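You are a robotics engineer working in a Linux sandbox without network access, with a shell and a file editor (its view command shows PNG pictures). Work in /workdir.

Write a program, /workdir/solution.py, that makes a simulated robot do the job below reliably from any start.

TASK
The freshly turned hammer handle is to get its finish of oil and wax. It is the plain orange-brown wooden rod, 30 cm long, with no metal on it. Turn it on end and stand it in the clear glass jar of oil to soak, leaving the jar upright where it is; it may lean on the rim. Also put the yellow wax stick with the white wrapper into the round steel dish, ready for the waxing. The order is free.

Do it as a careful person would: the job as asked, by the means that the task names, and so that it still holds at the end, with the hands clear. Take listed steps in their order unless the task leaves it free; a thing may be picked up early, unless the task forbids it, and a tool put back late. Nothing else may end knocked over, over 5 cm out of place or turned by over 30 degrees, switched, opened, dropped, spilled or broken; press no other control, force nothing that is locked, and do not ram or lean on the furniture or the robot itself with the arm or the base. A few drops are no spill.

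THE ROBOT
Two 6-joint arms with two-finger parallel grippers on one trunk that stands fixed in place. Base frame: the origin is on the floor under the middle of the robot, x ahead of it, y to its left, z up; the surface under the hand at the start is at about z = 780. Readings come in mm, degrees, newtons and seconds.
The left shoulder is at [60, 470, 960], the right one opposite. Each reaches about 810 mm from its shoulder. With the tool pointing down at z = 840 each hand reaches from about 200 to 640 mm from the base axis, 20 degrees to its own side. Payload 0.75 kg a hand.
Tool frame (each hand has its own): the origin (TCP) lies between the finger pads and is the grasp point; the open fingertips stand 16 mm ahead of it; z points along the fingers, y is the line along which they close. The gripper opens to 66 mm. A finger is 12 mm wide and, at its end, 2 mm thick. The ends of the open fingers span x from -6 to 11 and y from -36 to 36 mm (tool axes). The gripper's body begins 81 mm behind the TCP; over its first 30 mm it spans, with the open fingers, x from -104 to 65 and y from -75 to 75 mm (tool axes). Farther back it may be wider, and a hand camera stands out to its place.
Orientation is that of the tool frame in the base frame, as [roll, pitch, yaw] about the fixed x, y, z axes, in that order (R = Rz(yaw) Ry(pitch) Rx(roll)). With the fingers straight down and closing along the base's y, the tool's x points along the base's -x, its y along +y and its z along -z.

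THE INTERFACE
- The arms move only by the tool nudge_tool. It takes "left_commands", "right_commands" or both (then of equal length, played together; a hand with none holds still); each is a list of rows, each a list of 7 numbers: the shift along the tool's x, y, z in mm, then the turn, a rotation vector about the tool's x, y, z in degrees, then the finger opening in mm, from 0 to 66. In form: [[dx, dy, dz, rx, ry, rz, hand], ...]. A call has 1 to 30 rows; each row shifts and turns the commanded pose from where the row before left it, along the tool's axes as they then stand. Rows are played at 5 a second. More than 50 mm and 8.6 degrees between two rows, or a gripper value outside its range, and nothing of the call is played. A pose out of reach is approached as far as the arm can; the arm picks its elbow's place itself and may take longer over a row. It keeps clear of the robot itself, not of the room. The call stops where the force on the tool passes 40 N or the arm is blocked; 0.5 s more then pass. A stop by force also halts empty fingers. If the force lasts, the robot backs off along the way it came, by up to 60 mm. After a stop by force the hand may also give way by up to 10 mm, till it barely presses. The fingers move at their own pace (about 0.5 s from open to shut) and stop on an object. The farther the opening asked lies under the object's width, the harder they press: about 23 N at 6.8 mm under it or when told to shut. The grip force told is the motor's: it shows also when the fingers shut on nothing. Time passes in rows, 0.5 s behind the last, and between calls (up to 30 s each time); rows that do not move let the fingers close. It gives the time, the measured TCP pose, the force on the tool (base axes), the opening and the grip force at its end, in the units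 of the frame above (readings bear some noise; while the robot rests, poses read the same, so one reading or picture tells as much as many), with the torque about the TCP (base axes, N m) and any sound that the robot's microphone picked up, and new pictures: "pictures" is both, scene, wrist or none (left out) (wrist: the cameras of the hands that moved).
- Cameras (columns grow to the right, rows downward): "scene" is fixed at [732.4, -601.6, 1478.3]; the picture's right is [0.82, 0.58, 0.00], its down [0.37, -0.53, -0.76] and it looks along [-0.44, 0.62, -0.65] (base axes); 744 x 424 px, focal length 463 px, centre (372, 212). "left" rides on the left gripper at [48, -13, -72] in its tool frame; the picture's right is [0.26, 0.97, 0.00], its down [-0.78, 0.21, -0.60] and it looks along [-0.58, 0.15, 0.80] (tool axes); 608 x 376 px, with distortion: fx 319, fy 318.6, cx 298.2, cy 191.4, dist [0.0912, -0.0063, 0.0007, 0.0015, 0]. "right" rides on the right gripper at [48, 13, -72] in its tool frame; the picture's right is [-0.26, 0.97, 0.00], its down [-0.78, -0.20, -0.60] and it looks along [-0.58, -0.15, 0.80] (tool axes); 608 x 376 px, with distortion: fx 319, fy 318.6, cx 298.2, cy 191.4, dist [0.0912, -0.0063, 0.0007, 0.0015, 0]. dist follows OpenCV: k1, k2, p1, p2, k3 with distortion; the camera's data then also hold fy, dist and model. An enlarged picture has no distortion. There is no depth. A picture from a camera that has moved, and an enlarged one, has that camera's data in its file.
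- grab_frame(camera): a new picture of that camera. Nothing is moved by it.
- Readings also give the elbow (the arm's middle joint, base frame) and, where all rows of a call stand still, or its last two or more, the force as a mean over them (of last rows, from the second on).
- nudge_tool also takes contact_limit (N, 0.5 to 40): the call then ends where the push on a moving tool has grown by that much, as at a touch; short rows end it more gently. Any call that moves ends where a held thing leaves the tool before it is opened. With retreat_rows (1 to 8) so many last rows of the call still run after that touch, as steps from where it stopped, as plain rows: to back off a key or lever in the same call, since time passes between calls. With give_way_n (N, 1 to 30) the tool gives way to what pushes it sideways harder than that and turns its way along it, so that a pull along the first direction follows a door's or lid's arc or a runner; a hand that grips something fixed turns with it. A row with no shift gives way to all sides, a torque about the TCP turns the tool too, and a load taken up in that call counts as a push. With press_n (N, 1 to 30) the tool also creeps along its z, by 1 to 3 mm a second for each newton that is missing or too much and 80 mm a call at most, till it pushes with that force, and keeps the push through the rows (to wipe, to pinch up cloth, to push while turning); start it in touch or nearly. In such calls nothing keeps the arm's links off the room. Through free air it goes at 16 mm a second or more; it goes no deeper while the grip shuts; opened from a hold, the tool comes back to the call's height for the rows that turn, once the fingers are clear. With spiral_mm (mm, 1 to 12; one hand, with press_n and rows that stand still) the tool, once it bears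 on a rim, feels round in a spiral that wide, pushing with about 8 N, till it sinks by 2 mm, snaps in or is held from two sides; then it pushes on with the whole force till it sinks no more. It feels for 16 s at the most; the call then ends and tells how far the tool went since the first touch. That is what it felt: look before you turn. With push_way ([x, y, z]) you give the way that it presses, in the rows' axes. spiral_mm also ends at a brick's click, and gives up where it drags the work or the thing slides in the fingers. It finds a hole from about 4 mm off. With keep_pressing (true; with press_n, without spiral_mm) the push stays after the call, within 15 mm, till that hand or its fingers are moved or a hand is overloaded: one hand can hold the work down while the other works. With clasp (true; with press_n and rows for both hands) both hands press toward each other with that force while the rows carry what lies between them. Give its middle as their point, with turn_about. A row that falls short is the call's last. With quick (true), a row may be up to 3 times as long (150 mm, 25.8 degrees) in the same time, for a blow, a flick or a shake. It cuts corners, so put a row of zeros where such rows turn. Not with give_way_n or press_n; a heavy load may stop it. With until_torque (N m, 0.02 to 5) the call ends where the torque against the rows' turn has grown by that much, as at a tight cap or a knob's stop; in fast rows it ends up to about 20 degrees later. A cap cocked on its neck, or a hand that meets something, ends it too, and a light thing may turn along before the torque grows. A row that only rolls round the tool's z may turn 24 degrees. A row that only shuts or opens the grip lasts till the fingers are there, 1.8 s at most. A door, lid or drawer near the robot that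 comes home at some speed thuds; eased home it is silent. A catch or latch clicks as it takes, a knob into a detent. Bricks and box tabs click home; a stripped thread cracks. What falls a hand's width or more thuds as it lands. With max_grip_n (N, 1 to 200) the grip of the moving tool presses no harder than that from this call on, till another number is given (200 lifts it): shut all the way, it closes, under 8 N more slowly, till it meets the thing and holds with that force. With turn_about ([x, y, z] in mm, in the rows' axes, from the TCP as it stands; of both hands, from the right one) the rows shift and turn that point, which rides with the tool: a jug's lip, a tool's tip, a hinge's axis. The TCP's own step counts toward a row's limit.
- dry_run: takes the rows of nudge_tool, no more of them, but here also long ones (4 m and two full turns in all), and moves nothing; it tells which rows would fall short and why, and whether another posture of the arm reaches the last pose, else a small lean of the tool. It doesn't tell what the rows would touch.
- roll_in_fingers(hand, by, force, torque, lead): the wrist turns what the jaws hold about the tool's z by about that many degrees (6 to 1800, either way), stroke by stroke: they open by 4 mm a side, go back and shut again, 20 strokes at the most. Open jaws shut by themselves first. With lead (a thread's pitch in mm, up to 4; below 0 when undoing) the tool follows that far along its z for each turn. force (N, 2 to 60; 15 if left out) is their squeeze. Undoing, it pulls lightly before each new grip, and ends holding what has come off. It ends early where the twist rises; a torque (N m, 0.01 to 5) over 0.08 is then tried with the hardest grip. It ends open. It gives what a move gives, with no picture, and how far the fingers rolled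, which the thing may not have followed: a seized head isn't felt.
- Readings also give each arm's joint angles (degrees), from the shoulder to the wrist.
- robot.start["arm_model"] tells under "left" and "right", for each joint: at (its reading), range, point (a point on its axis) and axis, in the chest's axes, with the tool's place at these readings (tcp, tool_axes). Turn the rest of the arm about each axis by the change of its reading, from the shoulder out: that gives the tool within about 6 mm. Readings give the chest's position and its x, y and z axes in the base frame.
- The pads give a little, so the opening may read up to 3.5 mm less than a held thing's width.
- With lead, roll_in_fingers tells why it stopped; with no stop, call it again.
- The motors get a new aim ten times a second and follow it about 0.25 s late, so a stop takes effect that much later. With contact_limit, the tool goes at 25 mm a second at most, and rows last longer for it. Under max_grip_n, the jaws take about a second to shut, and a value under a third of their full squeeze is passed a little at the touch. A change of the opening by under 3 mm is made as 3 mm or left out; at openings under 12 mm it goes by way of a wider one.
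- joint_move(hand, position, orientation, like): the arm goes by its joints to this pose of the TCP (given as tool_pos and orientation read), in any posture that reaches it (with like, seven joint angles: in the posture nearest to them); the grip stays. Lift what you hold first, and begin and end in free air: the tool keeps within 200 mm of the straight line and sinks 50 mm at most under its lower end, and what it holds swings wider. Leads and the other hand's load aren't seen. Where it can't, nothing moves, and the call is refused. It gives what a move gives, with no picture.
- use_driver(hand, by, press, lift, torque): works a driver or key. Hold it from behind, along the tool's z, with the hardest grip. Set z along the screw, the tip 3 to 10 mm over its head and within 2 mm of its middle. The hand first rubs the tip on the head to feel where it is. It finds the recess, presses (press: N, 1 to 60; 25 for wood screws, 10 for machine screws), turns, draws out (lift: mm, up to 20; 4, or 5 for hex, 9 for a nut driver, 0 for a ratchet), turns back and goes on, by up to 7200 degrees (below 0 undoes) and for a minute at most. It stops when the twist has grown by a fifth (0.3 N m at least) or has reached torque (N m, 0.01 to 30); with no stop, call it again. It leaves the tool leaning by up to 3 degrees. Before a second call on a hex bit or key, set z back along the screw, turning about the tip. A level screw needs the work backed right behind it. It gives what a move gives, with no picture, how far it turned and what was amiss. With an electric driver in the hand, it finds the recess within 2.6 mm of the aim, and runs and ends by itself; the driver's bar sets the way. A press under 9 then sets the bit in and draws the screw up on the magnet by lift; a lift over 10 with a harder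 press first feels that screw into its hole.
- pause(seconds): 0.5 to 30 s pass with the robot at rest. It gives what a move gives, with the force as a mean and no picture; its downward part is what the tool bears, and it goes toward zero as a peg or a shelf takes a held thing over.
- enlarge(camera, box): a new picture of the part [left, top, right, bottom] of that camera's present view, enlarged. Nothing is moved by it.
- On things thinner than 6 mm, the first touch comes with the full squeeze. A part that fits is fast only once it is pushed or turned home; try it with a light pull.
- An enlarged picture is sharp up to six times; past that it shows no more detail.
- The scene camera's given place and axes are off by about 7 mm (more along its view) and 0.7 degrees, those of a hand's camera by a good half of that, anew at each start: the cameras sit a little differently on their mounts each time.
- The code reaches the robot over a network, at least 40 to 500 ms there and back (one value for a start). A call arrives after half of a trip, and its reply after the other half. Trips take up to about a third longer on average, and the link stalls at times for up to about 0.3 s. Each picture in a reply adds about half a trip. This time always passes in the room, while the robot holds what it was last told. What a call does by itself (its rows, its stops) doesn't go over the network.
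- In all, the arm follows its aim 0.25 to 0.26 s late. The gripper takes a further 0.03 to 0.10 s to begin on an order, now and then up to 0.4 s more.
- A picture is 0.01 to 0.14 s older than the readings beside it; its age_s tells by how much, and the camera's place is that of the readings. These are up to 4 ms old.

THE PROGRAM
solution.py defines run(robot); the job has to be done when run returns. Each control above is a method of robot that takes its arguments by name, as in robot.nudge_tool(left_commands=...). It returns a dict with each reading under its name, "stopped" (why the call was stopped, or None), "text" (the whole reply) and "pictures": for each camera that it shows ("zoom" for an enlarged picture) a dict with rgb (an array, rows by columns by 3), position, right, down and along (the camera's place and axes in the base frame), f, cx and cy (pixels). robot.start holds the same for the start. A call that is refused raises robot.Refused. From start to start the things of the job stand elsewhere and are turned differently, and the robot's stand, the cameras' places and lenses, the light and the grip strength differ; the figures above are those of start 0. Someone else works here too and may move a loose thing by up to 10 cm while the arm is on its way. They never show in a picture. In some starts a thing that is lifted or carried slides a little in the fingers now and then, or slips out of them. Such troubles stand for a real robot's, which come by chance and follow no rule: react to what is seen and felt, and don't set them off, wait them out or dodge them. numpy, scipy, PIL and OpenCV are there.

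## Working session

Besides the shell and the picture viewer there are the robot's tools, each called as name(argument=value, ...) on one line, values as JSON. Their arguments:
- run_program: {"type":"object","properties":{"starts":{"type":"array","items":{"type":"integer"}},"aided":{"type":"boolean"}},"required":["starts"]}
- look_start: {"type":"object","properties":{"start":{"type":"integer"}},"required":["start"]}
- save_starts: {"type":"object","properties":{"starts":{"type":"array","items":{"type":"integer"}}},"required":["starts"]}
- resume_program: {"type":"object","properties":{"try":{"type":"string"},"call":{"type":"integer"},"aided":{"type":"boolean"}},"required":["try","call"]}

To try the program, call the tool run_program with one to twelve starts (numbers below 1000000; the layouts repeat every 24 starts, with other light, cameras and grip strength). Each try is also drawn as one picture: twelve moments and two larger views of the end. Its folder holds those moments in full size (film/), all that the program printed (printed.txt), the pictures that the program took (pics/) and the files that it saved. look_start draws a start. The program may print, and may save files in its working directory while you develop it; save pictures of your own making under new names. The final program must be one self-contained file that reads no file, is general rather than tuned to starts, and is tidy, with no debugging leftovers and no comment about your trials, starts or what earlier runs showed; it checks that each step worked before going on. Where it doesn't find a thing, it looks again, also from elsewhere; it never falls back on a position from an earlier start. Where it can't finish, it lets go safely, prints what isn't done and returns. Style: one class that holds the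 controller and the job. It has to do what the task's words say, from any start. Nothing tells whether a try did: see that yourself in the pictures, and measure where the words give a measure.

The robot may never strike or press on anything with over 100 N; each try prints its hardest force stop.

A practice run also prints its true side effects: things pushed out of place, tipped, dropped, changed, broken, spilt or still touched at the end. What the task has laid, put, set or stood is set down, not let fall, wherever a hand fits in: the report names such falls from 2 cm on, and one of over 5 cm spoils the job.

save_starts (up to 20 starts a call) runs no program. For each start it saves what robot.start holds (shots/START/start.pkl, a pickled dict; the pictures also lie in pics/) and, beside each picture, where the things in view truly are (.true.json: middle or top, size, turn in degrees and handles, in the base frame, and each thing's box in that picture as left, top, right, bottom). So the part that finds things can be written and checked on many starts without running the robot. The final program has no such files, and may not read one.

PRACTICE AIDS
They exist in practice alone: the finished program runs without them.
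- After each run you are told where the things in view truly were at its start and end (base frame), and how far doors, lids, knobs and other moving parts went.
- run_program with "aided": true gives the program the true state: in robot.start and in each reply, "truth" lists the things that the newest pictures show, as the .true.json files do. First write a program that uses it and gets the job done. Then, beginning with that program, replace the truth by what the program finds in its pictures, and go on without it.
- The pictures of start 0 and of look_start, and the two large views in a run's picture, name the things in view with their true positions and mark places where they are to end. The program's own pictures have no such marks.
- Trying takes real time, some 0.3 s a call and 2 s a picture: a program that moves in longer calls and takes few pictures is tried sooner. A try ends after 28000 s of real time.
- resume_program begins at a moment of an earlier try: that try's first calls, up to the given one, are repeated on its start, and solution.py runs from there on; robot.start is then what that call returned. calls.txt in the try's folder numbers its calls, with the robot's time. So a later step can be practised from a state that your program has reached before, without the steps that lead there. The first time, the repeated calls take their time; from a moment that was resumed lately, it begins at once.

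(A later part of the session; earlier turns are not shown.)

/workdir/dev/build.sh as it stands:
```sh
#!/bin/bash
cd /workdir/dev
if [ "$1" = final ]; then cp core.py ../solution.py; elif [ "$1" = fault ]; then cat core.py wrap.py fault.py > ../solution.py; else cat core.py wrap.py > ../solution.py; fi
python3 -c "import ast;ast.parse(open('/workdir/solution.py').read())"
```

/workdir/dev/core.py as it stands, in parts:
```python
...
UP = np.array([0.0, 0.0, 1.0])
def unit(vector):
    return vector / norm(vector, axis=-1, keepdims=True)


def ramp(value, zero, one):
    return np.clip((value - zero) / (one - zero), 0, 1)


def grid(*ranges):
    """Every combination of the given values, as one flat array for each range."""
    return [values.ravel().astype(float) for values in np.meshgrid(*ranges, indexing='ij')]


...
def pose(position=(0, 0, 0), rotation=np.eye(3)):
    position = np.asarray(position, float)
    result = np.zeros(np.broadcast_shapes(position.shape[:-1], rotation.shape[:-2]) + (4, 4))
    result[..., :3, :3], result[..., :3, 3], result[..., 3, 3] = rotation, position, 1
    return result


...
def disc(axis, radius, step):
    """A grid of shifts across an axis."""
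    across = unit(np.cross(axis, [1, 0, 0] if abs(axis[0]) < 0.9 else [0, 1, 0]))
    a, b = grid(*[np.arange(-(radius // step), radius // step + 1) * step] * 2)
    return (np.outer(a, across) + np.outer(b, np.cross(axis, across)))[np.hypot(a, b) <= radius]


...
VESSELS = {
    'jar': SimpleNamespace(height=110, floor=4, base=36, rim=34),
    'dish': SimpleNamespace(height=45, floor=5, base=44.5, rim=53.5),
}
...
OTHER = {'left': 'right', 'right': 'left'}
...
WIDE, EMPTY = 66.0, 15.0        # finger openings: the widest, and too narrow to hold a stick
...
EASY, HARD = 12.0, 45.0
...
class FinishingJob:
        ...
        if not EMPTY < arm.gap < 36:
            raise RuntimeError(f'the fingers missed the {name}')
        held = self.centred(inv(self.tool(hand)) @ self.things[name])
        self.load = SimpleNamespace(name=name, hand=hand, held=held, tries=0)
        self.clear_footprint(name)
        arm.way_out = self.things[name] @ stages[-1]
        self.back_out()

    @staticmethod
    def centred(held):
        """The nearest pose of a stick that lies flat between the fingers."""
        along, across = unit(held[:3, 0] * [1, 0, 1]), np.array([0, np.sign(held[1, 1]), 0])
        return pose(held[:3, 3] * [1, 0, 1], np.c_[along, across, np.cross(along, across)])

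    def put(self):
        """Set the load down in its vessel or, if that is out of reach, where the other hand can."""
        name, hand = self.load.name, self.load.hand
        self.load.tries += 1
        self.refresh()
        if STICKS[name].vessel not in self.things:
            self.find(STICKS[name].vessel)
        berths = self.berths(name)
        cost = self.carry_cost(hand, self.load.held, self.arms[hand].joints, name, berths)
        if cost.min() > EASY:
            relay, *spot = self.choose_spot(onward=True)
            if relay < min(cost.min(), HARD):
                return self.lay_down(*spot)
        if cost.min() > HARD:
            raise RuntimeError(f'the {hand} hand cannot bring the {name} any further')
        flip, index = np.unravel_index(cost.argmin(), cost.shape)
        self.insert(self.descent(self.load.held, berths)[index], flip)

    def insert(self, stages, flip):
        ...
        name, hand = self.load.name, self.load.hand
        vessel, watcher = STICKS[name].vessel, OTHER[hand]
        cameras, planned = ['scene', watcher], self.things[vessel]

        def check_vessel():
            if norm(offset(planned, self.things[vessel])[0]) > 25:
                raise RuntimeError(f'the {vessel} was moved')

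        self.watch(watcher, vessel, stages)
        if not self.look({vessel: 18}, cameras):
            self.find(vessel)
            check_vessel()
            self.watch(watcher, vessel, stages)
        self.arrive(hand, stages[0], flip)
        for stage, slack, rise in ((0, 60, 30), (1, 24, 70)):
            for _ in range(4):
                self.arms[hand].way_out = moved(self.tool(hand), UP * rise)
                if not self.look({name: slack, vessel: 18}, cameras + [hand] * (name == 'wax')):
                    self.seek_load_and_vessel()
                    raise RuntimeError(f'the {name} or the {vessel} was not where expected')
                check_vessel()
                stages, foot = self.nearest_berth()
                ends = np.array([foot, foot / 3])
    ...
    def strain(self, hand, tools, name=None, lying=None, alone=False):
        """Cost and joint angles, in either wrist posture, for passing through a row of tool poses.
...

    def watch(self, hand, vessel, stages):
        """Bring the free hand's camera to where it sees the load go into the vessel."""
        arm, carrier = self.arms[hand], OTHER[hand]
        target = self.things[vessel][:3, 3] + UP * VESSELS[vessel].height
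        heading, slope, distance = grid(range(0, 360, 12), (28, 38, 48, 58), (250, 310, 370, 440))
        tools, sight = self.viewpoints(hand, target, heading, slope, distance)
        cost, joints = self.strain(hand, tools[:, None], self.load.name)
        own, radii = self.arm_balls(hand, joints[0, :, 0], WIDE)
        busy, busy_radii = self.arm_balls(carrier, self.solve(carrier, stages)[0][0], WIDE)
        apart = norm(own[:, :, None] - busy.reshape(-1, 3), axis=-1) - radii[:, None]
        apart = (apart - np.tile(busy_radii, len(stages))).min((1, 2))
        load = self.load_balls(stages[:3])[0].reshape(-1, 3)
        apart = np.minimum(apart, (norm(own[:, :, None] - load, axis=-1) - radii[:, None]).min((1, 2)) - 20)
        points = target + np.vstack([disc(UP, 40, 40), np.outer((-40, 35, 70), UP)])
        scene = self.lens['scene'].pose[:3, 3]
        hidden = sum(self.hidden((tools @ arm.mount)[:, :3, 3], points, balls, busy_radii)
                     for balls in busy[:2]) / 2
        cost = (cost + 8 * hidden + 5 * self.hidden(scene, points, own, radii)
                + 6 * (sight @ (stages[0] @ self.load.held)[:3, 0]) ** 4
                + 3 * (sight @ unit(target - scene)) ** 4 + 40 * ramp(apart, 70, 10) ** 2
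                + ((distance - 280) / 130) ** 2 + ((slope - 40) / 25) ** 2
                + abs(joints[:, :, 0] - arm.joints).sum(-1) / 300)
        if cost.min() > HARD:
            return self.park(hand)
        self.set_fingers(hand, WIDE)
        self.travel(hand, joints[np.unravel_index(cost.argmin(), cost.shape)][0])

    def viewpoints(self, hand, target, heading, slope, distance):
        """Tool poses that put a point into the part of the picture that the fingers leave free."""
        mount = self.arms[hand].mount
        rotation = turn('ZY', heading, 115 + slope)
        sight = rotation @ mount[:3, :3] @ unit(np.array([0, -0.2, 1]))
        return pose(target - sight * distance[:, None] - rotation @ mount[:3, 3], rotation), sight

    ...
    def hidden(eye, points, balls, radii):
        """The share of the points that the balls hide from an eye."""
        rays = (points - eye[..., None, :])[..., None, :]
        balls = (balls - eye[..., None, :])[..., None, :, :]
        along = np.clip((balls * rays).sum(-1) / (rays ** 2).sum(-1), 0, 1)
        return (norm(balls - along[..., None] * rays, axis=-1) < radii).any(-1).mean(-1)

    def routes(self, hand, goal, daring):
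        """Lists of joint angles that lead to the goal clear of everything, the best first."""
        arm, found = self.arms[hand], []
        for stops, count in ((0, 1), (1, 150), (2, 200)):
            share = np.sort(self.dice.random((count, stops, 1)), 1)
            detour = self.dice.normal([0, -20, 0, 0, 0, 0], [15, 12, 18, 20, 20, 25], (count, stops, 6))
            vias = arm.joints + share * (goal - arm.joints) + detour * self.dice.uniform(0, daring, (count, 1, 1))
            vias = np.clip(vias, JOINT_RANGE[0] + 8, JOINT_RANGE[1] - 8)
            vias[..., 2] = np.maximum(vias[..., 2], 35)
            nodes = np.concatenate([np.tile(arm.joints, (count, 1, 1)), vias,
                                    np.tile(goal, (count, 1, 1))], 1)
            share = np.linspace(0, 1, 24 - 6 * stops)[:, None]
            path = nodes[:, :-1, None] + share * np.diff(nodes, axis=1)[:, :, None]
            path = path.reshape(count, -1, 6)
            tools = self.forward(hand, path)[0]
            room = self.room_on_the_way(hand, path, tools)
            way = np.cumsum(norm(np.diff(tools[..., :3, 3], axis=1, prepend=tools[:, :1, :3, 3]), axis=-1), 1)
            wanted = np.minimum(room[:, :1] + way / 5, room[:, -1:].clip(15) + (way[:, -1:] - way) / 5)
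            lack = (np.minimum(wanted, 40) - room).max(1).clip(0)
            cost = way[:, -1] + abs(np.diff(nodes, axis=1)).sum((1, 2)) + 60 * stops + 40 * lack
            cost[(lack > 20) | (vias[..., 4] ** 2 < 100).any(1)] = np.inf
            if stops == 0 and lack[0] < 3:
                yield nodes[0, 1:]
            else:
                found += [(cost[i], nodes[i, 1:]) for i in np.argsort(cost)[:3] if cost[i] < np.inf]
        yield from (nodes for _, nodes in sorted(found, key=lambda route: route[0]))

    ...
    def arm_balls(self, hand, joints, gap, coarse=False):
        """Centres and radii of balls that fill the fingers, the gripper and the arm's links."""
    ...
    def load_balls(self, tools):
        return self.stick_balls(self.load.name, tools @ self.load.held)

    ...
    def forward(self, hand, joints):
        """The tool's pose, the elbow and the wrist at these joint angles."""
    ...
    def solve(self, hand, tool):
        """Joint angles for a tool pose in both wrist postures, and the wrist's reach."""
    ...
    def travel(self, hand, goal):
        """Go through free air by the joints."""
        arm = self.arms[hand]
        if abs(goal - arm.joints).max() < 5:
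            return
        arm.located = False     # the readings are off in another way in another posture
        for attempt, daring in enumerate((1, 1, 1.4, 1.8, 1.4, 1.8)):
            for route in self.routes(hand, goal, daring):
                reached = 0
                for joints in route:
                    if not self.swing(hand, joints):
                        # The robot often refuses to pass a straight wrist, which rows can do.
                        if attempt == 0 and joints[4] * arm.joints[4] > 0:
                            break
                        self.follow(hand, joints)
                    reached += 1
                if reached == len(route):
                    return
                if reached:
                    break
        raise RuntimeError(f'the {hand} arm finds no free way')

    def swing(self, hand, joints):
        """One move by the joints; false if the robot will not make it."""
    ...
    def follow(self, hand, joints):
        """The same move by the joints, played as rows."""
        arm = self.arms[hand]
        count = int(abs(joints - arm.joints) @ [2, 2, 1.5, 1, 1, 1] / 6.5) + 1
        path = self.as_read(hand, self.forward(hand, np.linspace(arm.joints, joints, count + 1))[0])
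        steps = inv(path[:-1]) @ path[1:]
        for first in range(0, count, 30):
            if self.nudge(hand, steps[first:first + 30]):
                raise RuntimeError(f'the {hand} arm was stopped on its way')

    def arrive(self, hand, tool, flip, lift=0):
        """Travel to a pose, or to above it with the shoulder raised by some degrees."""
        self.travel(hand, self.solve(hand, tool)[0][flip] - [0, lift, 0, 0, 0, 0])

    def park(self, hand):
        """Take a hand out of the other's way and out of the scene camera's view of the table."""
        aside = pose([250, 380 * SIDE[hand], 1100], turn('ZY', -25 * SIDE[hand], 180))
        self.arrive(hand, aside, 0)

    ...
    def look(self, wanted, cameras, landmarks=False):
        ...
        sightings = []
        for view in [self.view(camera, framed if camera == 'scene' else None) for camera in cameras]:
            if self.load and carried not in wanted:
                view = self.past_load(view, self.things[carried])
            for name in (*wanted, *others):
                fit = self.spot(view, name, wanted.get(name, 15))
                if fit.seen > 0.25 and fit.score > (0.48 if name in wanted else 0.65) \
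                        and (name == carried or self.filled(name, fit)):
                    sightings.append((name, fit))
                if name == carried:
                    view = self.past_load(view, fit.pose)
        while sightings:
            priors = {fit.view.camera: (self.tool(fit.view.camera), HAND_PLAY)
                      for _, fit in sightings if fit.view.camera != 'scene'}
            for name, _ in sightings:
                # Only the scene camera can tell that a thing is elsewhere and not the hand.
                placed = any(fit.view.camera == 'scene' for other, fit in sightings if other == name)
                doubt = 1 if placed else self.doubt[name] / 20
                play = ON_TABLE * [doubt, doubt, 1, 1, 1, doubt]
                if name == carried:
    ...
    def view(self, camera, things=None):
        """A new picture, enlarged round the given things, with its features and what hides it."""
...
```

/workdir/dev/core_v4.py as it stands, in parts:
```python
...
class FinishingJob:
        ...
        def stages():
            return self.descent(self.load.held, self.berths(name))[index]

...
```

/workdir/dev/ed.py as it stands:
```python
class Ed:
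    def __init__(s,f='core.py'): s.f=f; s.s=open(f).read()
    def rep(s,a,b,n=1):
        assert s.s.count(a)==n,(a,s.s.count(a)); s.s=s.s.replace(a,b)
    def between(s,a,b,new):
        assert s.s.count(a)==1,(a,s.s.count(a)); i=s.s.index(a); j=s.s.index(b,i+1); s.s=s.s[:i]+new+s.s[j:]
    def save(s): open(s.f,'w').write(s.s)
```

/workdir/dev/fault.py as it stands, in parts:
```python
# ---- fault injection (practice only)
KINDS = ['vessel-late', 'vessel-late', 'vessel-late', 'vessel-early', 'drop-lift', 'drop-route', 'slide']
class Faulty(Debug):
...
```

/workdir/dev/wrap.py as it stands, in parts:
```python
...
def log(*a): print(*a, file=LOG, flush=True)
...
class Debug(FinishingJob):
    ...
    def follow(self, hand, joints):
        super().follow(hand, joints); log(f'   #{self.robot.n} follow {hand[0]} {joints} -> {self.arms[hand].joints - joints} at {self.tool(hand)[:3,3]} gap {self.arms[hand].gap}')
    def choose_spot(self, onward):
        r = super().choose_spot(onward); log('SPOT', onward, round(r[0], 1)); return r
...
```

```bash
cd /workdir/dev; cat > e10.py <<'E'
from ed import Ed
e = Ed()
e.rep('''self.watch(watcher, vessel, stages)''', '''self.watch(watcher, vessel, stages, flip)''', 2)
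e.rep('''        self.arrive(hand, stages[0], flip)
        for stage, slack''', '''        self.arrive(hand, stages[0], flip, lift=0.7)
        for stage, slack''')
e.between('''    def watch(self''', '''        if cost.min() > HARD:
            return self.park(hand)''', '''    def watch(self, hand, vessel, stages, flip):
        """Bring the free hand's camera to where it sees the load go in, and is not in its way."""
        arm, carrier = self.arms[hand], OTHER[hand]
        target = self.things[vessel][:3, 3] + UP * VESSELS[vessel].height
        heading, slope, distance = grid(range(0, 360, 12), (28, 38, 48, 58), (250, 310, 370, 440))
        tools, sight = self.viewpoints(hand, target, heading, slope, distance)
        cost, joints = self.strain(hand, tools[:, None], self.load.name)
        own = self.arm_balls(hand, joints[0, :, 0], WIDE)
        there = self.solve(carrier, stages)[0][flip]
        coming = np.linspace(self.arms[carrier].joints, there[0], 7)[1:-1]
        points = target + np.vstack([disc(UP, 40, 40), np.outer((-40, 35, 70), UP)])
        eyes, scene = (tools @ arm.mount)[:, :3, 3], self.lens['scene'].pose[:3, 3]
        for angles in there[:2]:
            cost += 4 * self.hidden(eyes, points, *self.arm_balls(carrier, angles, WIDE))
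        cost += (5 * self.hidden(scene, points, *own)
                 + 6 * (sight @ (stages[0] @ self.load.held)[:3, 0]) ** 4
                 + 3 * (sight @ unit(target - scene)) ** 4
                 + 40 * ramp(self.from_carrier(there, *own), 70, 10) ** 2
                 + 10 * ramp(self.from_carrier(coming, *own), 80, 20)
                 + ((distance - 280) / 130) ** 2 + ((slope - 40) / 25) ** 2
                 + abs(joints[:, :, 0] - arm.joints).sum(-1) / 300)
''')
e.rep('''    @staticmethod
    def over_table(''', '''    def from_carrier(self, joints, balls, radii):
        """How close a set of balls gets to the load and its arm at any of these joint angles."""
        hand = self.load.hand
        arm, sizes = self.arm_balls(hand, joints, WIDE)
        load, size = self.load_balls(self.forward(hand, joints)[0])
        sizes = np.r_[sizes, np.full(load.shape[1], size + 5)]
        gaps = norm(balls[..., None, None, :] - np.hstack([arm, load]), axis=-1) - sizes
        return (gaps.min((-1, -2)) - radii).min(-1)

    @staticmethod
    def over_table(''')
e.rep('''            cost[(lack > 20)''', '''            if self.load and self.load.hand == hand:
                # What slips from the fingers should land on the bench, and not fall far.
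                cost += 2 * (tools[..., 2, 3].max(1) + (300 - tools[..., 0, 3].min(1)).clip(0))
            cost[(lack > 20)''')
e.between('''                reached = 0
''', '''        raise RuntimeError(f'the {hand} arm finds no free way')''', '''                start = arm.joints
                for joints in route:
                    # The robot often refuses to pass a straight wrist, which rows can do.
                    by_rows = attempt > 0 or joints[4] * arm.joints[4] < 0
                    if not (self.swing(hand, joints) or (by_rows and self.follow(hand, joints))):
                        break
                else:
                    return
                if abs(arm.joints - start).max() > 2:
                    break
''')
e.rep('''"""The same move by the joints, played as rows."""''', '''"""The same move by the joints, played as rows; false if the arm does not get there."""''')
e.rep('''                raise RuntimeError(f'the {hand} arm was stopped on its way')
''', '''                raise RuntimeError(f'the {hand} arm was stopped on its way')
        return abs(joints - arm.joints).max() < 12
''')
e.rep('''                    sightings.append((name, fit))
''', '''                    sightings.append((name, fit))
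                elif view.camera == 'scene' and name in VESSELS and fit.seen > 0.6 and fit.score < 0.35:
                    return False
''')
e.save()
w = Ed('wrap.py')
w.rep("super().follow(hand, joints); log(", "r = super().follow(hand, joints); log(")
w.rep("gap {self.arms[hand].gap}')\n    def choose_spot", "gap {self.arms[hand].gap} {r}'); return r\n    def choose_spot"); w.save()
w = Ed('fault.py')
w.rep("KINDS = ['vessel-late', 'vessel-late', 'vessel-late', 'vessel-early', 'drop-lift', 'drop-route', 'slide']", "KINDS = ['vessel-late', 'drop-lift', 'drop-route', 'drop-route', 'drop-over']"); w.save()
E
python3 e10.py; ./build.sh fault; sed -n '/def travel/,/def swing/p' core.py
```

```text
    def travel(self, hand, goal):
        """Go through free air by the joints."""
        arm = self.arms[hand]
        if abs(goal - arm.joints).max() < 5:
            return
        arm.located = False     # the readings are off in another way in another posture
        for attempt, daring in enumerate((1, 1, 1.4, 1.8, 1.4, 1.8)):
            for route in self.routes(hand, goal, daring):
                start = arm.joints
                for joints in route:
                    # The robot often refuses to pass a straight wrist, which rows can do.
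                    by_rows = attempt > 0 or joints[4] * arm.joints[4] < 0
                    if not (self.swing(hand, joints) or (by_rows and self.follow(hand, joints))):
                        break
                else:
                    return
                if abs(arm.joints - start).max() > 2:
                    break
        raise RuntimeError(f'the {hand} arm finds no free way')

    def swing(self, hand, joints):
```

run_program(starts=[213,220,222,223,225,226,227,228,229,230,231,232], aided=true)

```text
start 213: the program ran to its end; ended at 183 s after 148 calls; force stops 0; side effects: none; picture: runs/023_start213/film.png
truly, at the start (base frame, mm): hammer handle middle [393.0, -170.0, 796.0], turned 0.0 degrees; jar of finishing oil middle [615.0, 16.0, 835.0], turned -159.0 degrees; wax stick middle [517.0, -11.0, 791.0], turned -118.0 degrees; steel oil dish middle [333.0, 189.0, 803.0], turned -2.0 degrees; centre punch middle [517.0, -228.0, 786.0], turned -86.0 degrees
truly, at the end (base frame, mm): hammer handle middle [642.0, 22.0, 933.0], turned -4.0 degrees; jar of finishing oil middle [615.0, 16.0, 835.0], turned -159.0 degrees; wax stick middle [333.0, 194.0, 816.0], turned -90.0 degrees; steel oil dish middle [333.0, 189.0, 803.0], turned -2.0 degrees; coarse sanding block middle [530.0, -440.0, 795.0], turned -94.0 degrees; centre punch middle [517.0, -228.0, 786.0], turned -86.0 degrees
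truly, parts that move: caliper leg turns from 0 (shut) to 45 (open) degrees: 0 at the start, 0 to 0 on the way, 0 at the end; left bench drawer slides from 0 (shut) to 340 (open) mm: 0 at the start, 0 to 0 on the way, 0 at the end; tool rest lock lever turns from 0 (shut) to 90 (open) degrees: 0 at the start, 0 to 0 on the way, 0 at the end; banjo lock lever turns from 0 (shut) to 50 (open) degrees: -0 at the start, -0 to -0 on the way, -0 at the end; tool rest post slides from -24 (shut) to 25 (open) mm: -0 at the start, -0 to -0 on the way, -0 at the end; tool rest turns from -25 (shut) to 25 (open) degrees: 0 at the start, 0 to 0 on the way, 0 at the end
FAULT vessel-late handle
INJECT jar [20. 28.  0.]
Done: the wax is in the dish.
Done: the handle is in the jar.

start 220: the program ran to its end; ended at 142 s after 132 calls; force stops 0; side effects: none; picture: runs/023_start220/film.png
truly, at the start (base frame, mm): hammer handle middle [393.0, -170.0, 796.0], turned 0.0 degrees; jar of finishing oil middle [565.0, 97.0, 835.0], turned 2.0 degrees; wax stick middle [516.0, -106.0, 791.0], turned 31.0 degrees; steel oil dish middle [315.0, 65.0, 803.0], turned -110.0 degrees; centre punch middle [517.0, -228.0, 786.0], turned -86.0 degrees; caliper leg middle [596.0, -212.0, 784.0], turned to 0.0 degrees (shut 0.0, open 45.0)
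truly, at the end (base frame, mm): hammer handle middle [562.0, 95.0, 934.0], turned 48.0 degrees; jar of finishing oil middle [565.0, 97.0, 835.0], turned 2.0 degrees; wax stick middle [330.0, 68.0, 817.0], turned -104.0 degrees; steel oil dish middle [328.0, 61.0, 803.0], turned -104.0 degrees; coarse sanding block middle [530.0, -440.0, 795.0], turned -94.0 degrees; centre punch middle [517.0, -228.0, 786.0], turned -86.0 degrees
truly, parts that move: caliper leg turns from 0 (shut) to 45 (open) degrees: 0 at the start, 0 to 0 on the way, 0 at the end; left bench drawer slides from 0 (shut) to 340 (open) mm: 0 at the start, 0 to 0 on the way, 0 at the end; tool rest lock lever turns from 0 (shut) to 90 (open) degrees: 0 at the start, 0 to 0 on the way, 0 at the end
FAULT vessel-late wax
INJECT dish [40.  5.  0.]
Setback: the dish was moved
Done: the wax is in the dish.
Done: the handle is in the jar.

start 222: the program ran to its end; ended at 140 s after 134 calls; force stops 0; side effects: none; picture: runs/023_start222/film.png
truly, at the start (base frame, mm): hammer handle middle [443.0, -120.0, 796.0], turned 0.0 degrees; jar of finishing oil middle [547.0, 140.0, 835.0], turned -125.0 degrees; wax stick middle [554.0, 9.0, 791.0], turned -28.0 degrees; steel oil dish middle [363.0, 217.0, 803.0], turned 46.0 degrees; centre punch middle [567.0, -178.0, 786.0], turned -86.0 degrees
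truly, at the end (base frame, mm): hammer handle middle [570.0, 130.0, 933.0], turned -13.0 degrees; jar of finishing oil middle [547.0, 140.0, 835.0], turned -125.0 degrees; wax stick middle [358.0, 215.0, 816.0], turned 1.0 degrees; steel oil dish middle [364.0, 217.0, 803.0], turned 46.0 degrees
truly, parts that move: caliper leg turns from 0 (shut) to 45 (open) degrees: 0 at the start, 0 to 0 on the way, 0 at the end; left bench drawer slides from 0 (shut) to 340 (open) mm: 0 at the start, 0 to 0 on the way, 0 at the end
FAULT vessel-late handle
INJECT jar [  6. -34.   0.]
Setback: the handle or the jar was not where expected
Done: the wax is in the dish.
Done: the handle is in the jar.

start 223: the program ran to its end; ended at 231 s after 135 calls; force stops 0; side effects: none; picture: runs/023_start223/film.png
truly, at the start (base frame, mm): hammer handle middle [393.0, -220.0, 796.0], turned 0.0 degrees; jar of finishing oil middle [568.0, -20.0, 835.0], turned 154.0 degrees; wax stick middle [531.0, -134.0, 791.0], turned -112.0 degrees; steel oil dish middle [408.0, 165.0, 803.0], turned 173.0 degrees; centre punch middle [517.0, -278.0, 786.0], turned -86.0 degrees; caliper leg middle [596.0, -261.0, 784.0], turned to 0.0 degrees (shut 0.0, open 45.0); outside calipers middle [645.0, -286.0, 781.0], turned -90.0 degrees; coarse sanding block middle [530.0, -490.0, 795.0], turned -94.0 degrees
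truly, at the end (base frame, mm): hammer handle middle [567.0, -21.0, 934.0], turned 31.0 degrees; jar of finishing oil middle [568.0, -20.0, 835.0], turned 154.0 degrees; wax stick middle [406.0, 166.0, 816.0], turned -106.0 degrees; steel oil dish middle [405.0, 160.0, 803.0], turned 171.0 degrees; coarse sanding block middle [530.0, -490.0, 795.0], turned -94.0 degrees; centre punch middle [517.0, -278.0, 786.0], turned -86.0 degrees
truly, parts that move: caliper leg turns from 0 (shut) to 45 (open) degrees: 0 at the start, 0 to 0 on the way, 0 at the end; banjo lock lever turns from 0 (shut) to 50 (open) degrees: -0 at the start, -0 to -0 on the way, -0 at the end
FAULT drop-lift handle
INJECT drop at [ 403. -217.  852.]
Setback: the handle slipped out of the fingers
Done: the wax is in the dish.
Done: the handle is in the jar.

start 225: the program ran to its end; ended at 225 s after 146 calls; force stops 0; side effects: wax stick was dropped, not set down; wax stick was let fall 6 cm into its place; picture: runs/023_start225/film.png
truly, at the start (base frame, mm): hammer handle middle [443.0, -170.0, 796.0], turned 0.0 degrees; jar of finishing oil middle [627.0, 145.0, 835.0], turned -152.0 degrees; wax stick middle [582.0, -45.0, 791.0], turned 177.0 degrees; steel oil dish middle [330.0, 55.0, 803.0], turned -12.0 degrees; centre punch middle [567.0, -228.0, 786.0], turned -86.0 degrees
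truly, at the end (base frame, mm): hammer handle middle [653.0, 146.0, 933.0], turned -13.0 degrees; jar of finishing oil middle [627.0, 145.0, 835.0], turned -152.0 degrees; wax stick middle [329.0, 65.0, 817.0], turned 71.0 degrees; steel oil dish middle [330.0, 56.0, 803.0], turned -13.0 degrees
truly, parts that move: caliper leg turns from 0 (shut) to 45 (open) degrees: 0 at the start, 0 to 0 on the way, 0 at the end; left bench drawer slides from 0 (shut) to 340 (open) mm: 0 at the start, 0 to 0 on the way, 0 at the end; tool rest lock lever turns from 0 (shut) to 90 (open) degrees: 0 at the start, 0 to 0 on the way, 0 at the end
FAULT drop-over wax
INJECT drop at [347.  47. 892.]
Setback: the wax slipped out of the fingers
Done: the wax is in the dish.
Done: the handle is in the jar.

start 226: the program ran to its end; ended at 187 s after 162 calls; force stops 1, the hardest at 40 N; side effects: none; picture: runs/023_start226/film.png
truly, at the start (base frame, mm): hammer handle middle [393.0, -170.0, 796.0], turned 0.0 degrees; jar of finishing oil middle [492.0, 182.0, 835.0], turned -155.0 degrees; wax stick middle [578.0, -69.0, 791.0], turned 66.0 degrees; steel oil dish middle [354.0, 194.0, 803.0], turned -128.0 degrees; centre punch middle [517.0, -228.0, 786.0], turned -86.0 degrees; caliper leg middle [596.0, -212.0, 784.0], turned to 0.0 degrees (shut 0.0, open 45.0)
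truly, at the end (base frame, mm): hammer handle middle [491.0, 179.0, 934.0], turned 75.0 degrees; jar of finishing oil middle [492.0, 182.0, 835.0], turned -155.0 degrees; wax stick middle [352.0, 203.0, 817.0], turned 91.0 degrees; steel oil dish middle [353.0, 195.0, 803.0], turned -127.0 degrees; coarse sanding block middle [530.0, -440.0, 795.0], turned -94.0 degrees; centre punch middle [517.0, -228.0, 786.0], turned -86.0 degrees
truly, parts that move: caliper leg turns from 0 (shut) to 45 (open) degrees: 0 at the start, 0 to 0 on the way, 0 at the end; tool rest lock lever turns from 0 (shut) to 90 (open) degrees: 0 at the start, 0 to 0 on the way, 0 at the end; banjo lock lever turns from 0 (shut) to 50 (open) degrees: -0 at the start, -0 to -0 on the way, -0 at the end
FAULT drop-route handle
INJECT drop at [491.  36. 968.]
Setback: the handle slipped out of the fingers
Setback: the left arm was stopped: stopped (left hand): the force on the tool passed its limit at 40 N (the readings are from after the stop); the commanded pose is now the measured one
Done: the wax is in the dish.
Done: the handle is in the jar.

start 227: the program ran to its end; ended at 212 s after 142 calls; force stops 0; side effects: none; picture: runs/023_start227/film.png
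truly, at the start (base frame, mm): hammer handle middle [393.0, -170.0, 796.0], turned 0.0 degrees; jar of finishing oil middle [585.0, 51.0, 835.0], turned 84.0 degrees; wax stick middle [484.0, -107.0, 791.0], turned 5.0 degrees; steel oil dish middle [425.0, 112.0, 803.0], turned 55.0 degrees; centre punch middle [517.0, -228.0, 786.0], turned -86.0 degrees
truly, at the end (base frame, mm): hammer handle middle [586.0, 53.0, 934.0], turned 3.0 degrees; jar of finishing oil middle [585.0, 51.0, 835.0], turned 84.0 degrees; wax stick middle [431.0, 117.0, 816.0], turned 42.0 degrees; steel oil dish middle [425.0, 112.0, 803.0], turned 55.0 degrees; coarse sanding block middle [530.0, -440.0, 795.0], turned -94.0 degrees; centre punch middle [517.0, -228.0, 786.0], turned -86.0 degrees
truly, parts that move: caliper leg turns from 0 (shut) to 45 (open) degrees: 0 at the start, 0 to 0 on the way, 0 at the end; banjo lock lever turns from 0 (shut) to 50 (open) degrees: -0 at the start, -0 to -0 on the way, -0 at the end; tool rest lock lever turns from 0 (shut) to 90 (open) degrees: 0 at the start, 0 to 0 on the way, 0 at the end; tool rest turns from -25 (shut) to 25 (open) degrees: 0 at the start, 0 to 0 on the way, 0 at the end
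FAULT drop-route handle
INJECT drop at [ 547.  -25. 1074.]
Setback: the handle slipped out of the fingers
Done: the wax is in the dish.
Done: the handle is in the jar.

start 228: the program ran to its end; ended at 190 s after 171 calls; force stops 0; side effects: none; picture: runs/023_start228/film.png
truly, at the start (base frame, mm): hammer handle middle [393.0, -170.0, 796.0], turned 0.0 degrees; jar of finishing oil middle [513.0, 13.0, 835.0], turned 101.0 degrees; wax stick middle [640.0, -104.0, 791.0], turned 7.0 degrees; steel oil dish middle [382.0, 209.0, 803.0], turned -28.0 degrees; centre punch middle [517.0, -228.0, 786.0], turned -86.0 degrees
truly, at the end (base frame, mm): hammer handle middle [511.0, 12.0, 934.0], turned 31.0 degrees; jar of finishing oil middle [513.0, 13.0, 835.0], turned 101.0 degrees; wax stick middle [377.0, 202.0, 817.0], turned 59.0 degrees; steel oil dish middle [382.0, 209.0, 803.0], turned -28.0 degrees; coarse sanding block middle [530.0, -440.0, 795.0], turned -94.0 degrees; centre punch middle [517.0, -228.0, 786.0], turned -86.0 degrees
truly, parts that move: caliper leg turns from 0 (shut) to 45 (open) degrees: 0 at the start, 0 to 0 on the way, 0 at the end
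FAULT drop-lift wax
INJECT drop at [ 634. -114.  848.]
Setback: the wax slipped out of the fingers
Done: the wax is in the dish.
Done: the handle is in the jar.

start 229: the program ran to its end; ended at 258 s after 215 calls; force stops 0; side effects: hammer handle was dropped, not set down; picture: runs/023_start229/film.png
truly, at the start (base frame, mm): hammer handle middle [393.0, -270.0, 796.0], turned 0.0 degrees; jar of finishing oil middle [630.0, -21.0, 835.0], turned 161.0 degrees; wax stick middle [606.0, -133.0, 791.0], turned 48.0 degrees; steel oil dish middle [452.0, 104.0, 803.0], turned 118.0 degrees; centre punch middle [517.0, -328.0, 786.0], turned -86.0 degrees; caliper leg middle [596.0, -312.0, 784.0], turned to 0.0 degrees (shut 0.0, open 45.0); outside calipers middle [645.0, -336.0, 781.0], turned -90.0 degrees
truly, at the end (base frame, mm): hammer handle middle [620.0, -50.0, 930.0], turned 29.0 degrees; jar of finishing oil middle [629.0, -21.0, 835.0], turned 163.0 degrees; wax stick middle [452.0, 97.0, 816.0], turned 76.0 degrees; steel oil dish middle [452.0, 104.0, 803.0], turned 118.0 degrees; centre punch middle [517.0, -328.0, 786.0], turned -86.0 degrees
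truly, parts that move: caliper leg turns from 0 (shut) to 45 (open) degrees: 0 at the start, 0 to 0 on the way, -0 at the end; banjo lock lever turns from 0 (shut) to 50 (open) degrees: -0 at the start, -0 to -0 on the way, -0 at the end; tool rest lock lever turns from 0 (shut) to 90 (open) degrees: 0 at the start, 0 to 0 on the way, 0 at the end; tool rest turns from -25 (shut) to 25 (open) degrees: 0 at the start, 0 to 0 on the way, 0 at the end; tool rest post slides from -24 (shut) to 25 (open) mm: -0 at the start, -0 to -0 on the way, -0 at the end; tool rest banjo slides from -30 (shut) to 70 (open) mm: -0 at the start, -0 to -0 on the way, -0 at the end; stop button slides from 0 (shut) to 4 (open) mm: -0 at the start, -0 to -0 on the way, -0 at the end
FAULT drop-route handle
Setback: this way into the dish is too tight
INJECT drop at [ 638. -132. 1132.]
Setback: the handle slipped out of the fingers
Done: the wax is in the dish.
Done: the handle is in the jar.

start 230: the program ran to its end; ended at 138 s after 128 calls; force stops 0; side effects: wax stick was dropped, not set down; wax stick was let fall 8 cm into its place; picture: runs/023_start230/film.png
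truly, at the start (base frame, mm): hammer handle middle [393.0, -170.0, 796.0], turned 0.0 degrees; jar of finishing oil middle [537.0, 80.0, 835.0], turned -165.0 degrees; wax stick middle [491.0, -49.0, 791.0], turned -39.0 degrees; steel oil dish middle [479.0, 226.0, 803.0], turned 65.0 degrees; centre punch middle [517.0, -228.0, 786.0], turned -86.0 degrees; caliper leg middle [596.0, -211.0, 784.0], turned to 0.0 degrees (shut 0.0, open 45.0)
truly, at the end (base frame, mm): hammer handle middle [535.0, 84.0, 934.0], turned 46.0 degrees; jar of finishing oil middle [537.0, 80.0, 835.0], turned -165.0 degrees; wax stick middle [467.0, 226.0, 817.0], turned -21.0 degrees; steel oil dish middle [477.0, 226.0, 803.0], turned 63.0 degrees; coarse sanding block middle [530.0, -440.0, 795.0], turned -94.0 degrees; centre punch middle [517.0, -228.0, 786.0], turned -86.0 degrees
truly, parts that move: caliper leg turns from 0 (shut) to 45 (open) degrees: 0 at the start, 0 to 0 on the way, 0 at the end
FAULT drop-over wax
INJECT drop at [474. 204. 910.]
Setback: the wax slipped out of the fingers
Done: the wax is in the dish.
Done: the handle is in the jar.

start 231: the program ran to its end; ended at 107 s after 101 calls; force stops 0; side effects: wax stick was dropped, not set down; wax stick was let fall 8 cm into its place; picture: runs/023_start231/film.png
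truly, at the start (base frame, mm): hammer handle middle [393.0, -120.0, 796.0], turned 0.0 degrees; jar of finishing oil middle [536.0, 225.0, 835.0], turned 14.0 degrees; wax stick middle [484.0, 3.0, 791.0], turned -75.0 degrees; steel oil dish middle [306.0, 159.0, 803.0], turned -14.0 degrees; centre punch middle [517.0, -178.0, 786.0], turned -86.0 degrees; caliper leg middle [596.0, -162.0, 784.0], turned to 0.0 degrees (shut 0.0, open 45.0)
truly, at the end (base frame, mm): hammer handle middle [542.0, 248.0, 934.0], turned 16.0 degrees; jar of finishing oil middle [536.0, 225.0, 835.0], turned 14.0 degrees; wax stick middle [308.0, 164.0, 816.0], turned -101.0 degrees; steel oil dish middle [308.0, 159.0, 803.0], turned -16.0 degrees; coarse sanding block middle [530.0, -390.0, 795.0], turned -94.0 degrees; centre punch middle [517.0, -178.0, 786.0], turned -86.0 degrees
truly, parts that move: caliper leg turns from 0 (shut) to 45 (open) degrees: 0 at the start, 0 to 0 on the way, 0 at the end
FAULT drop-route wax
INJECT drop at [319. 147. 912.]
Setback: the wax slipped out of the fingers
Done: the wax is in the dish.
Done: the handle is in the jar.

start 232: the program ran to its end; ended at 172 s after 147 calls; force stops 0; side effects: none; picture: runs/023_start232/film.png
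truly, at the start (base frame, mm): hammer handle middle [393.0, -220.0, 796.0], turned 0.0 degrees; jar of finishing oil middle [517.0, 138.0, 835.0], turned -140.0 degrees; wax stick middle [537.0, -172.0, 791.0], turned 5.0 degrees; steel oil dish middle [360.0, 65.0, 803.0], turned 108.0 degrees; centre punch middle [517.0, -278.0, 786.0], turned -86.0 degrees
truly, at the end (base frame, mm): hammer handle middle [514.0, 136.0, 934.0], turned 106.0 degrees; jar of finishing oil middle [517.0, 138.0, 835.0], turned -140.0 degrees; wax stick middle [368.0, 71.0, 817.0], turned 29.0 degrees; steel oil dish middle [360.0, 65.0, 803.0], turned 108.0 degrees; coarse sanding block middle [530.0, -490.0, 795.0], turned -94.0 degrees; centre punch middle [516.0, -279.0, 786.0], turned -84.0 degrees
truly, parts that move: caliper leg turns from 0 (shut) to 45 (open) degrees: 0 at the start, 0 to 0 on the way, 0 at the end; banjo lock lever turns from 0 (shut) to 50 (open) degrees: -0 at the start, -0 to -0 on the way, -0 at the end
FAULT drop-route handle
INJECT drop at [ 468. -118.  929.]
Setback: the handle slipped out of the fingers
Done: the wax is in the dish.
Done: the handle is in the jar.
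```

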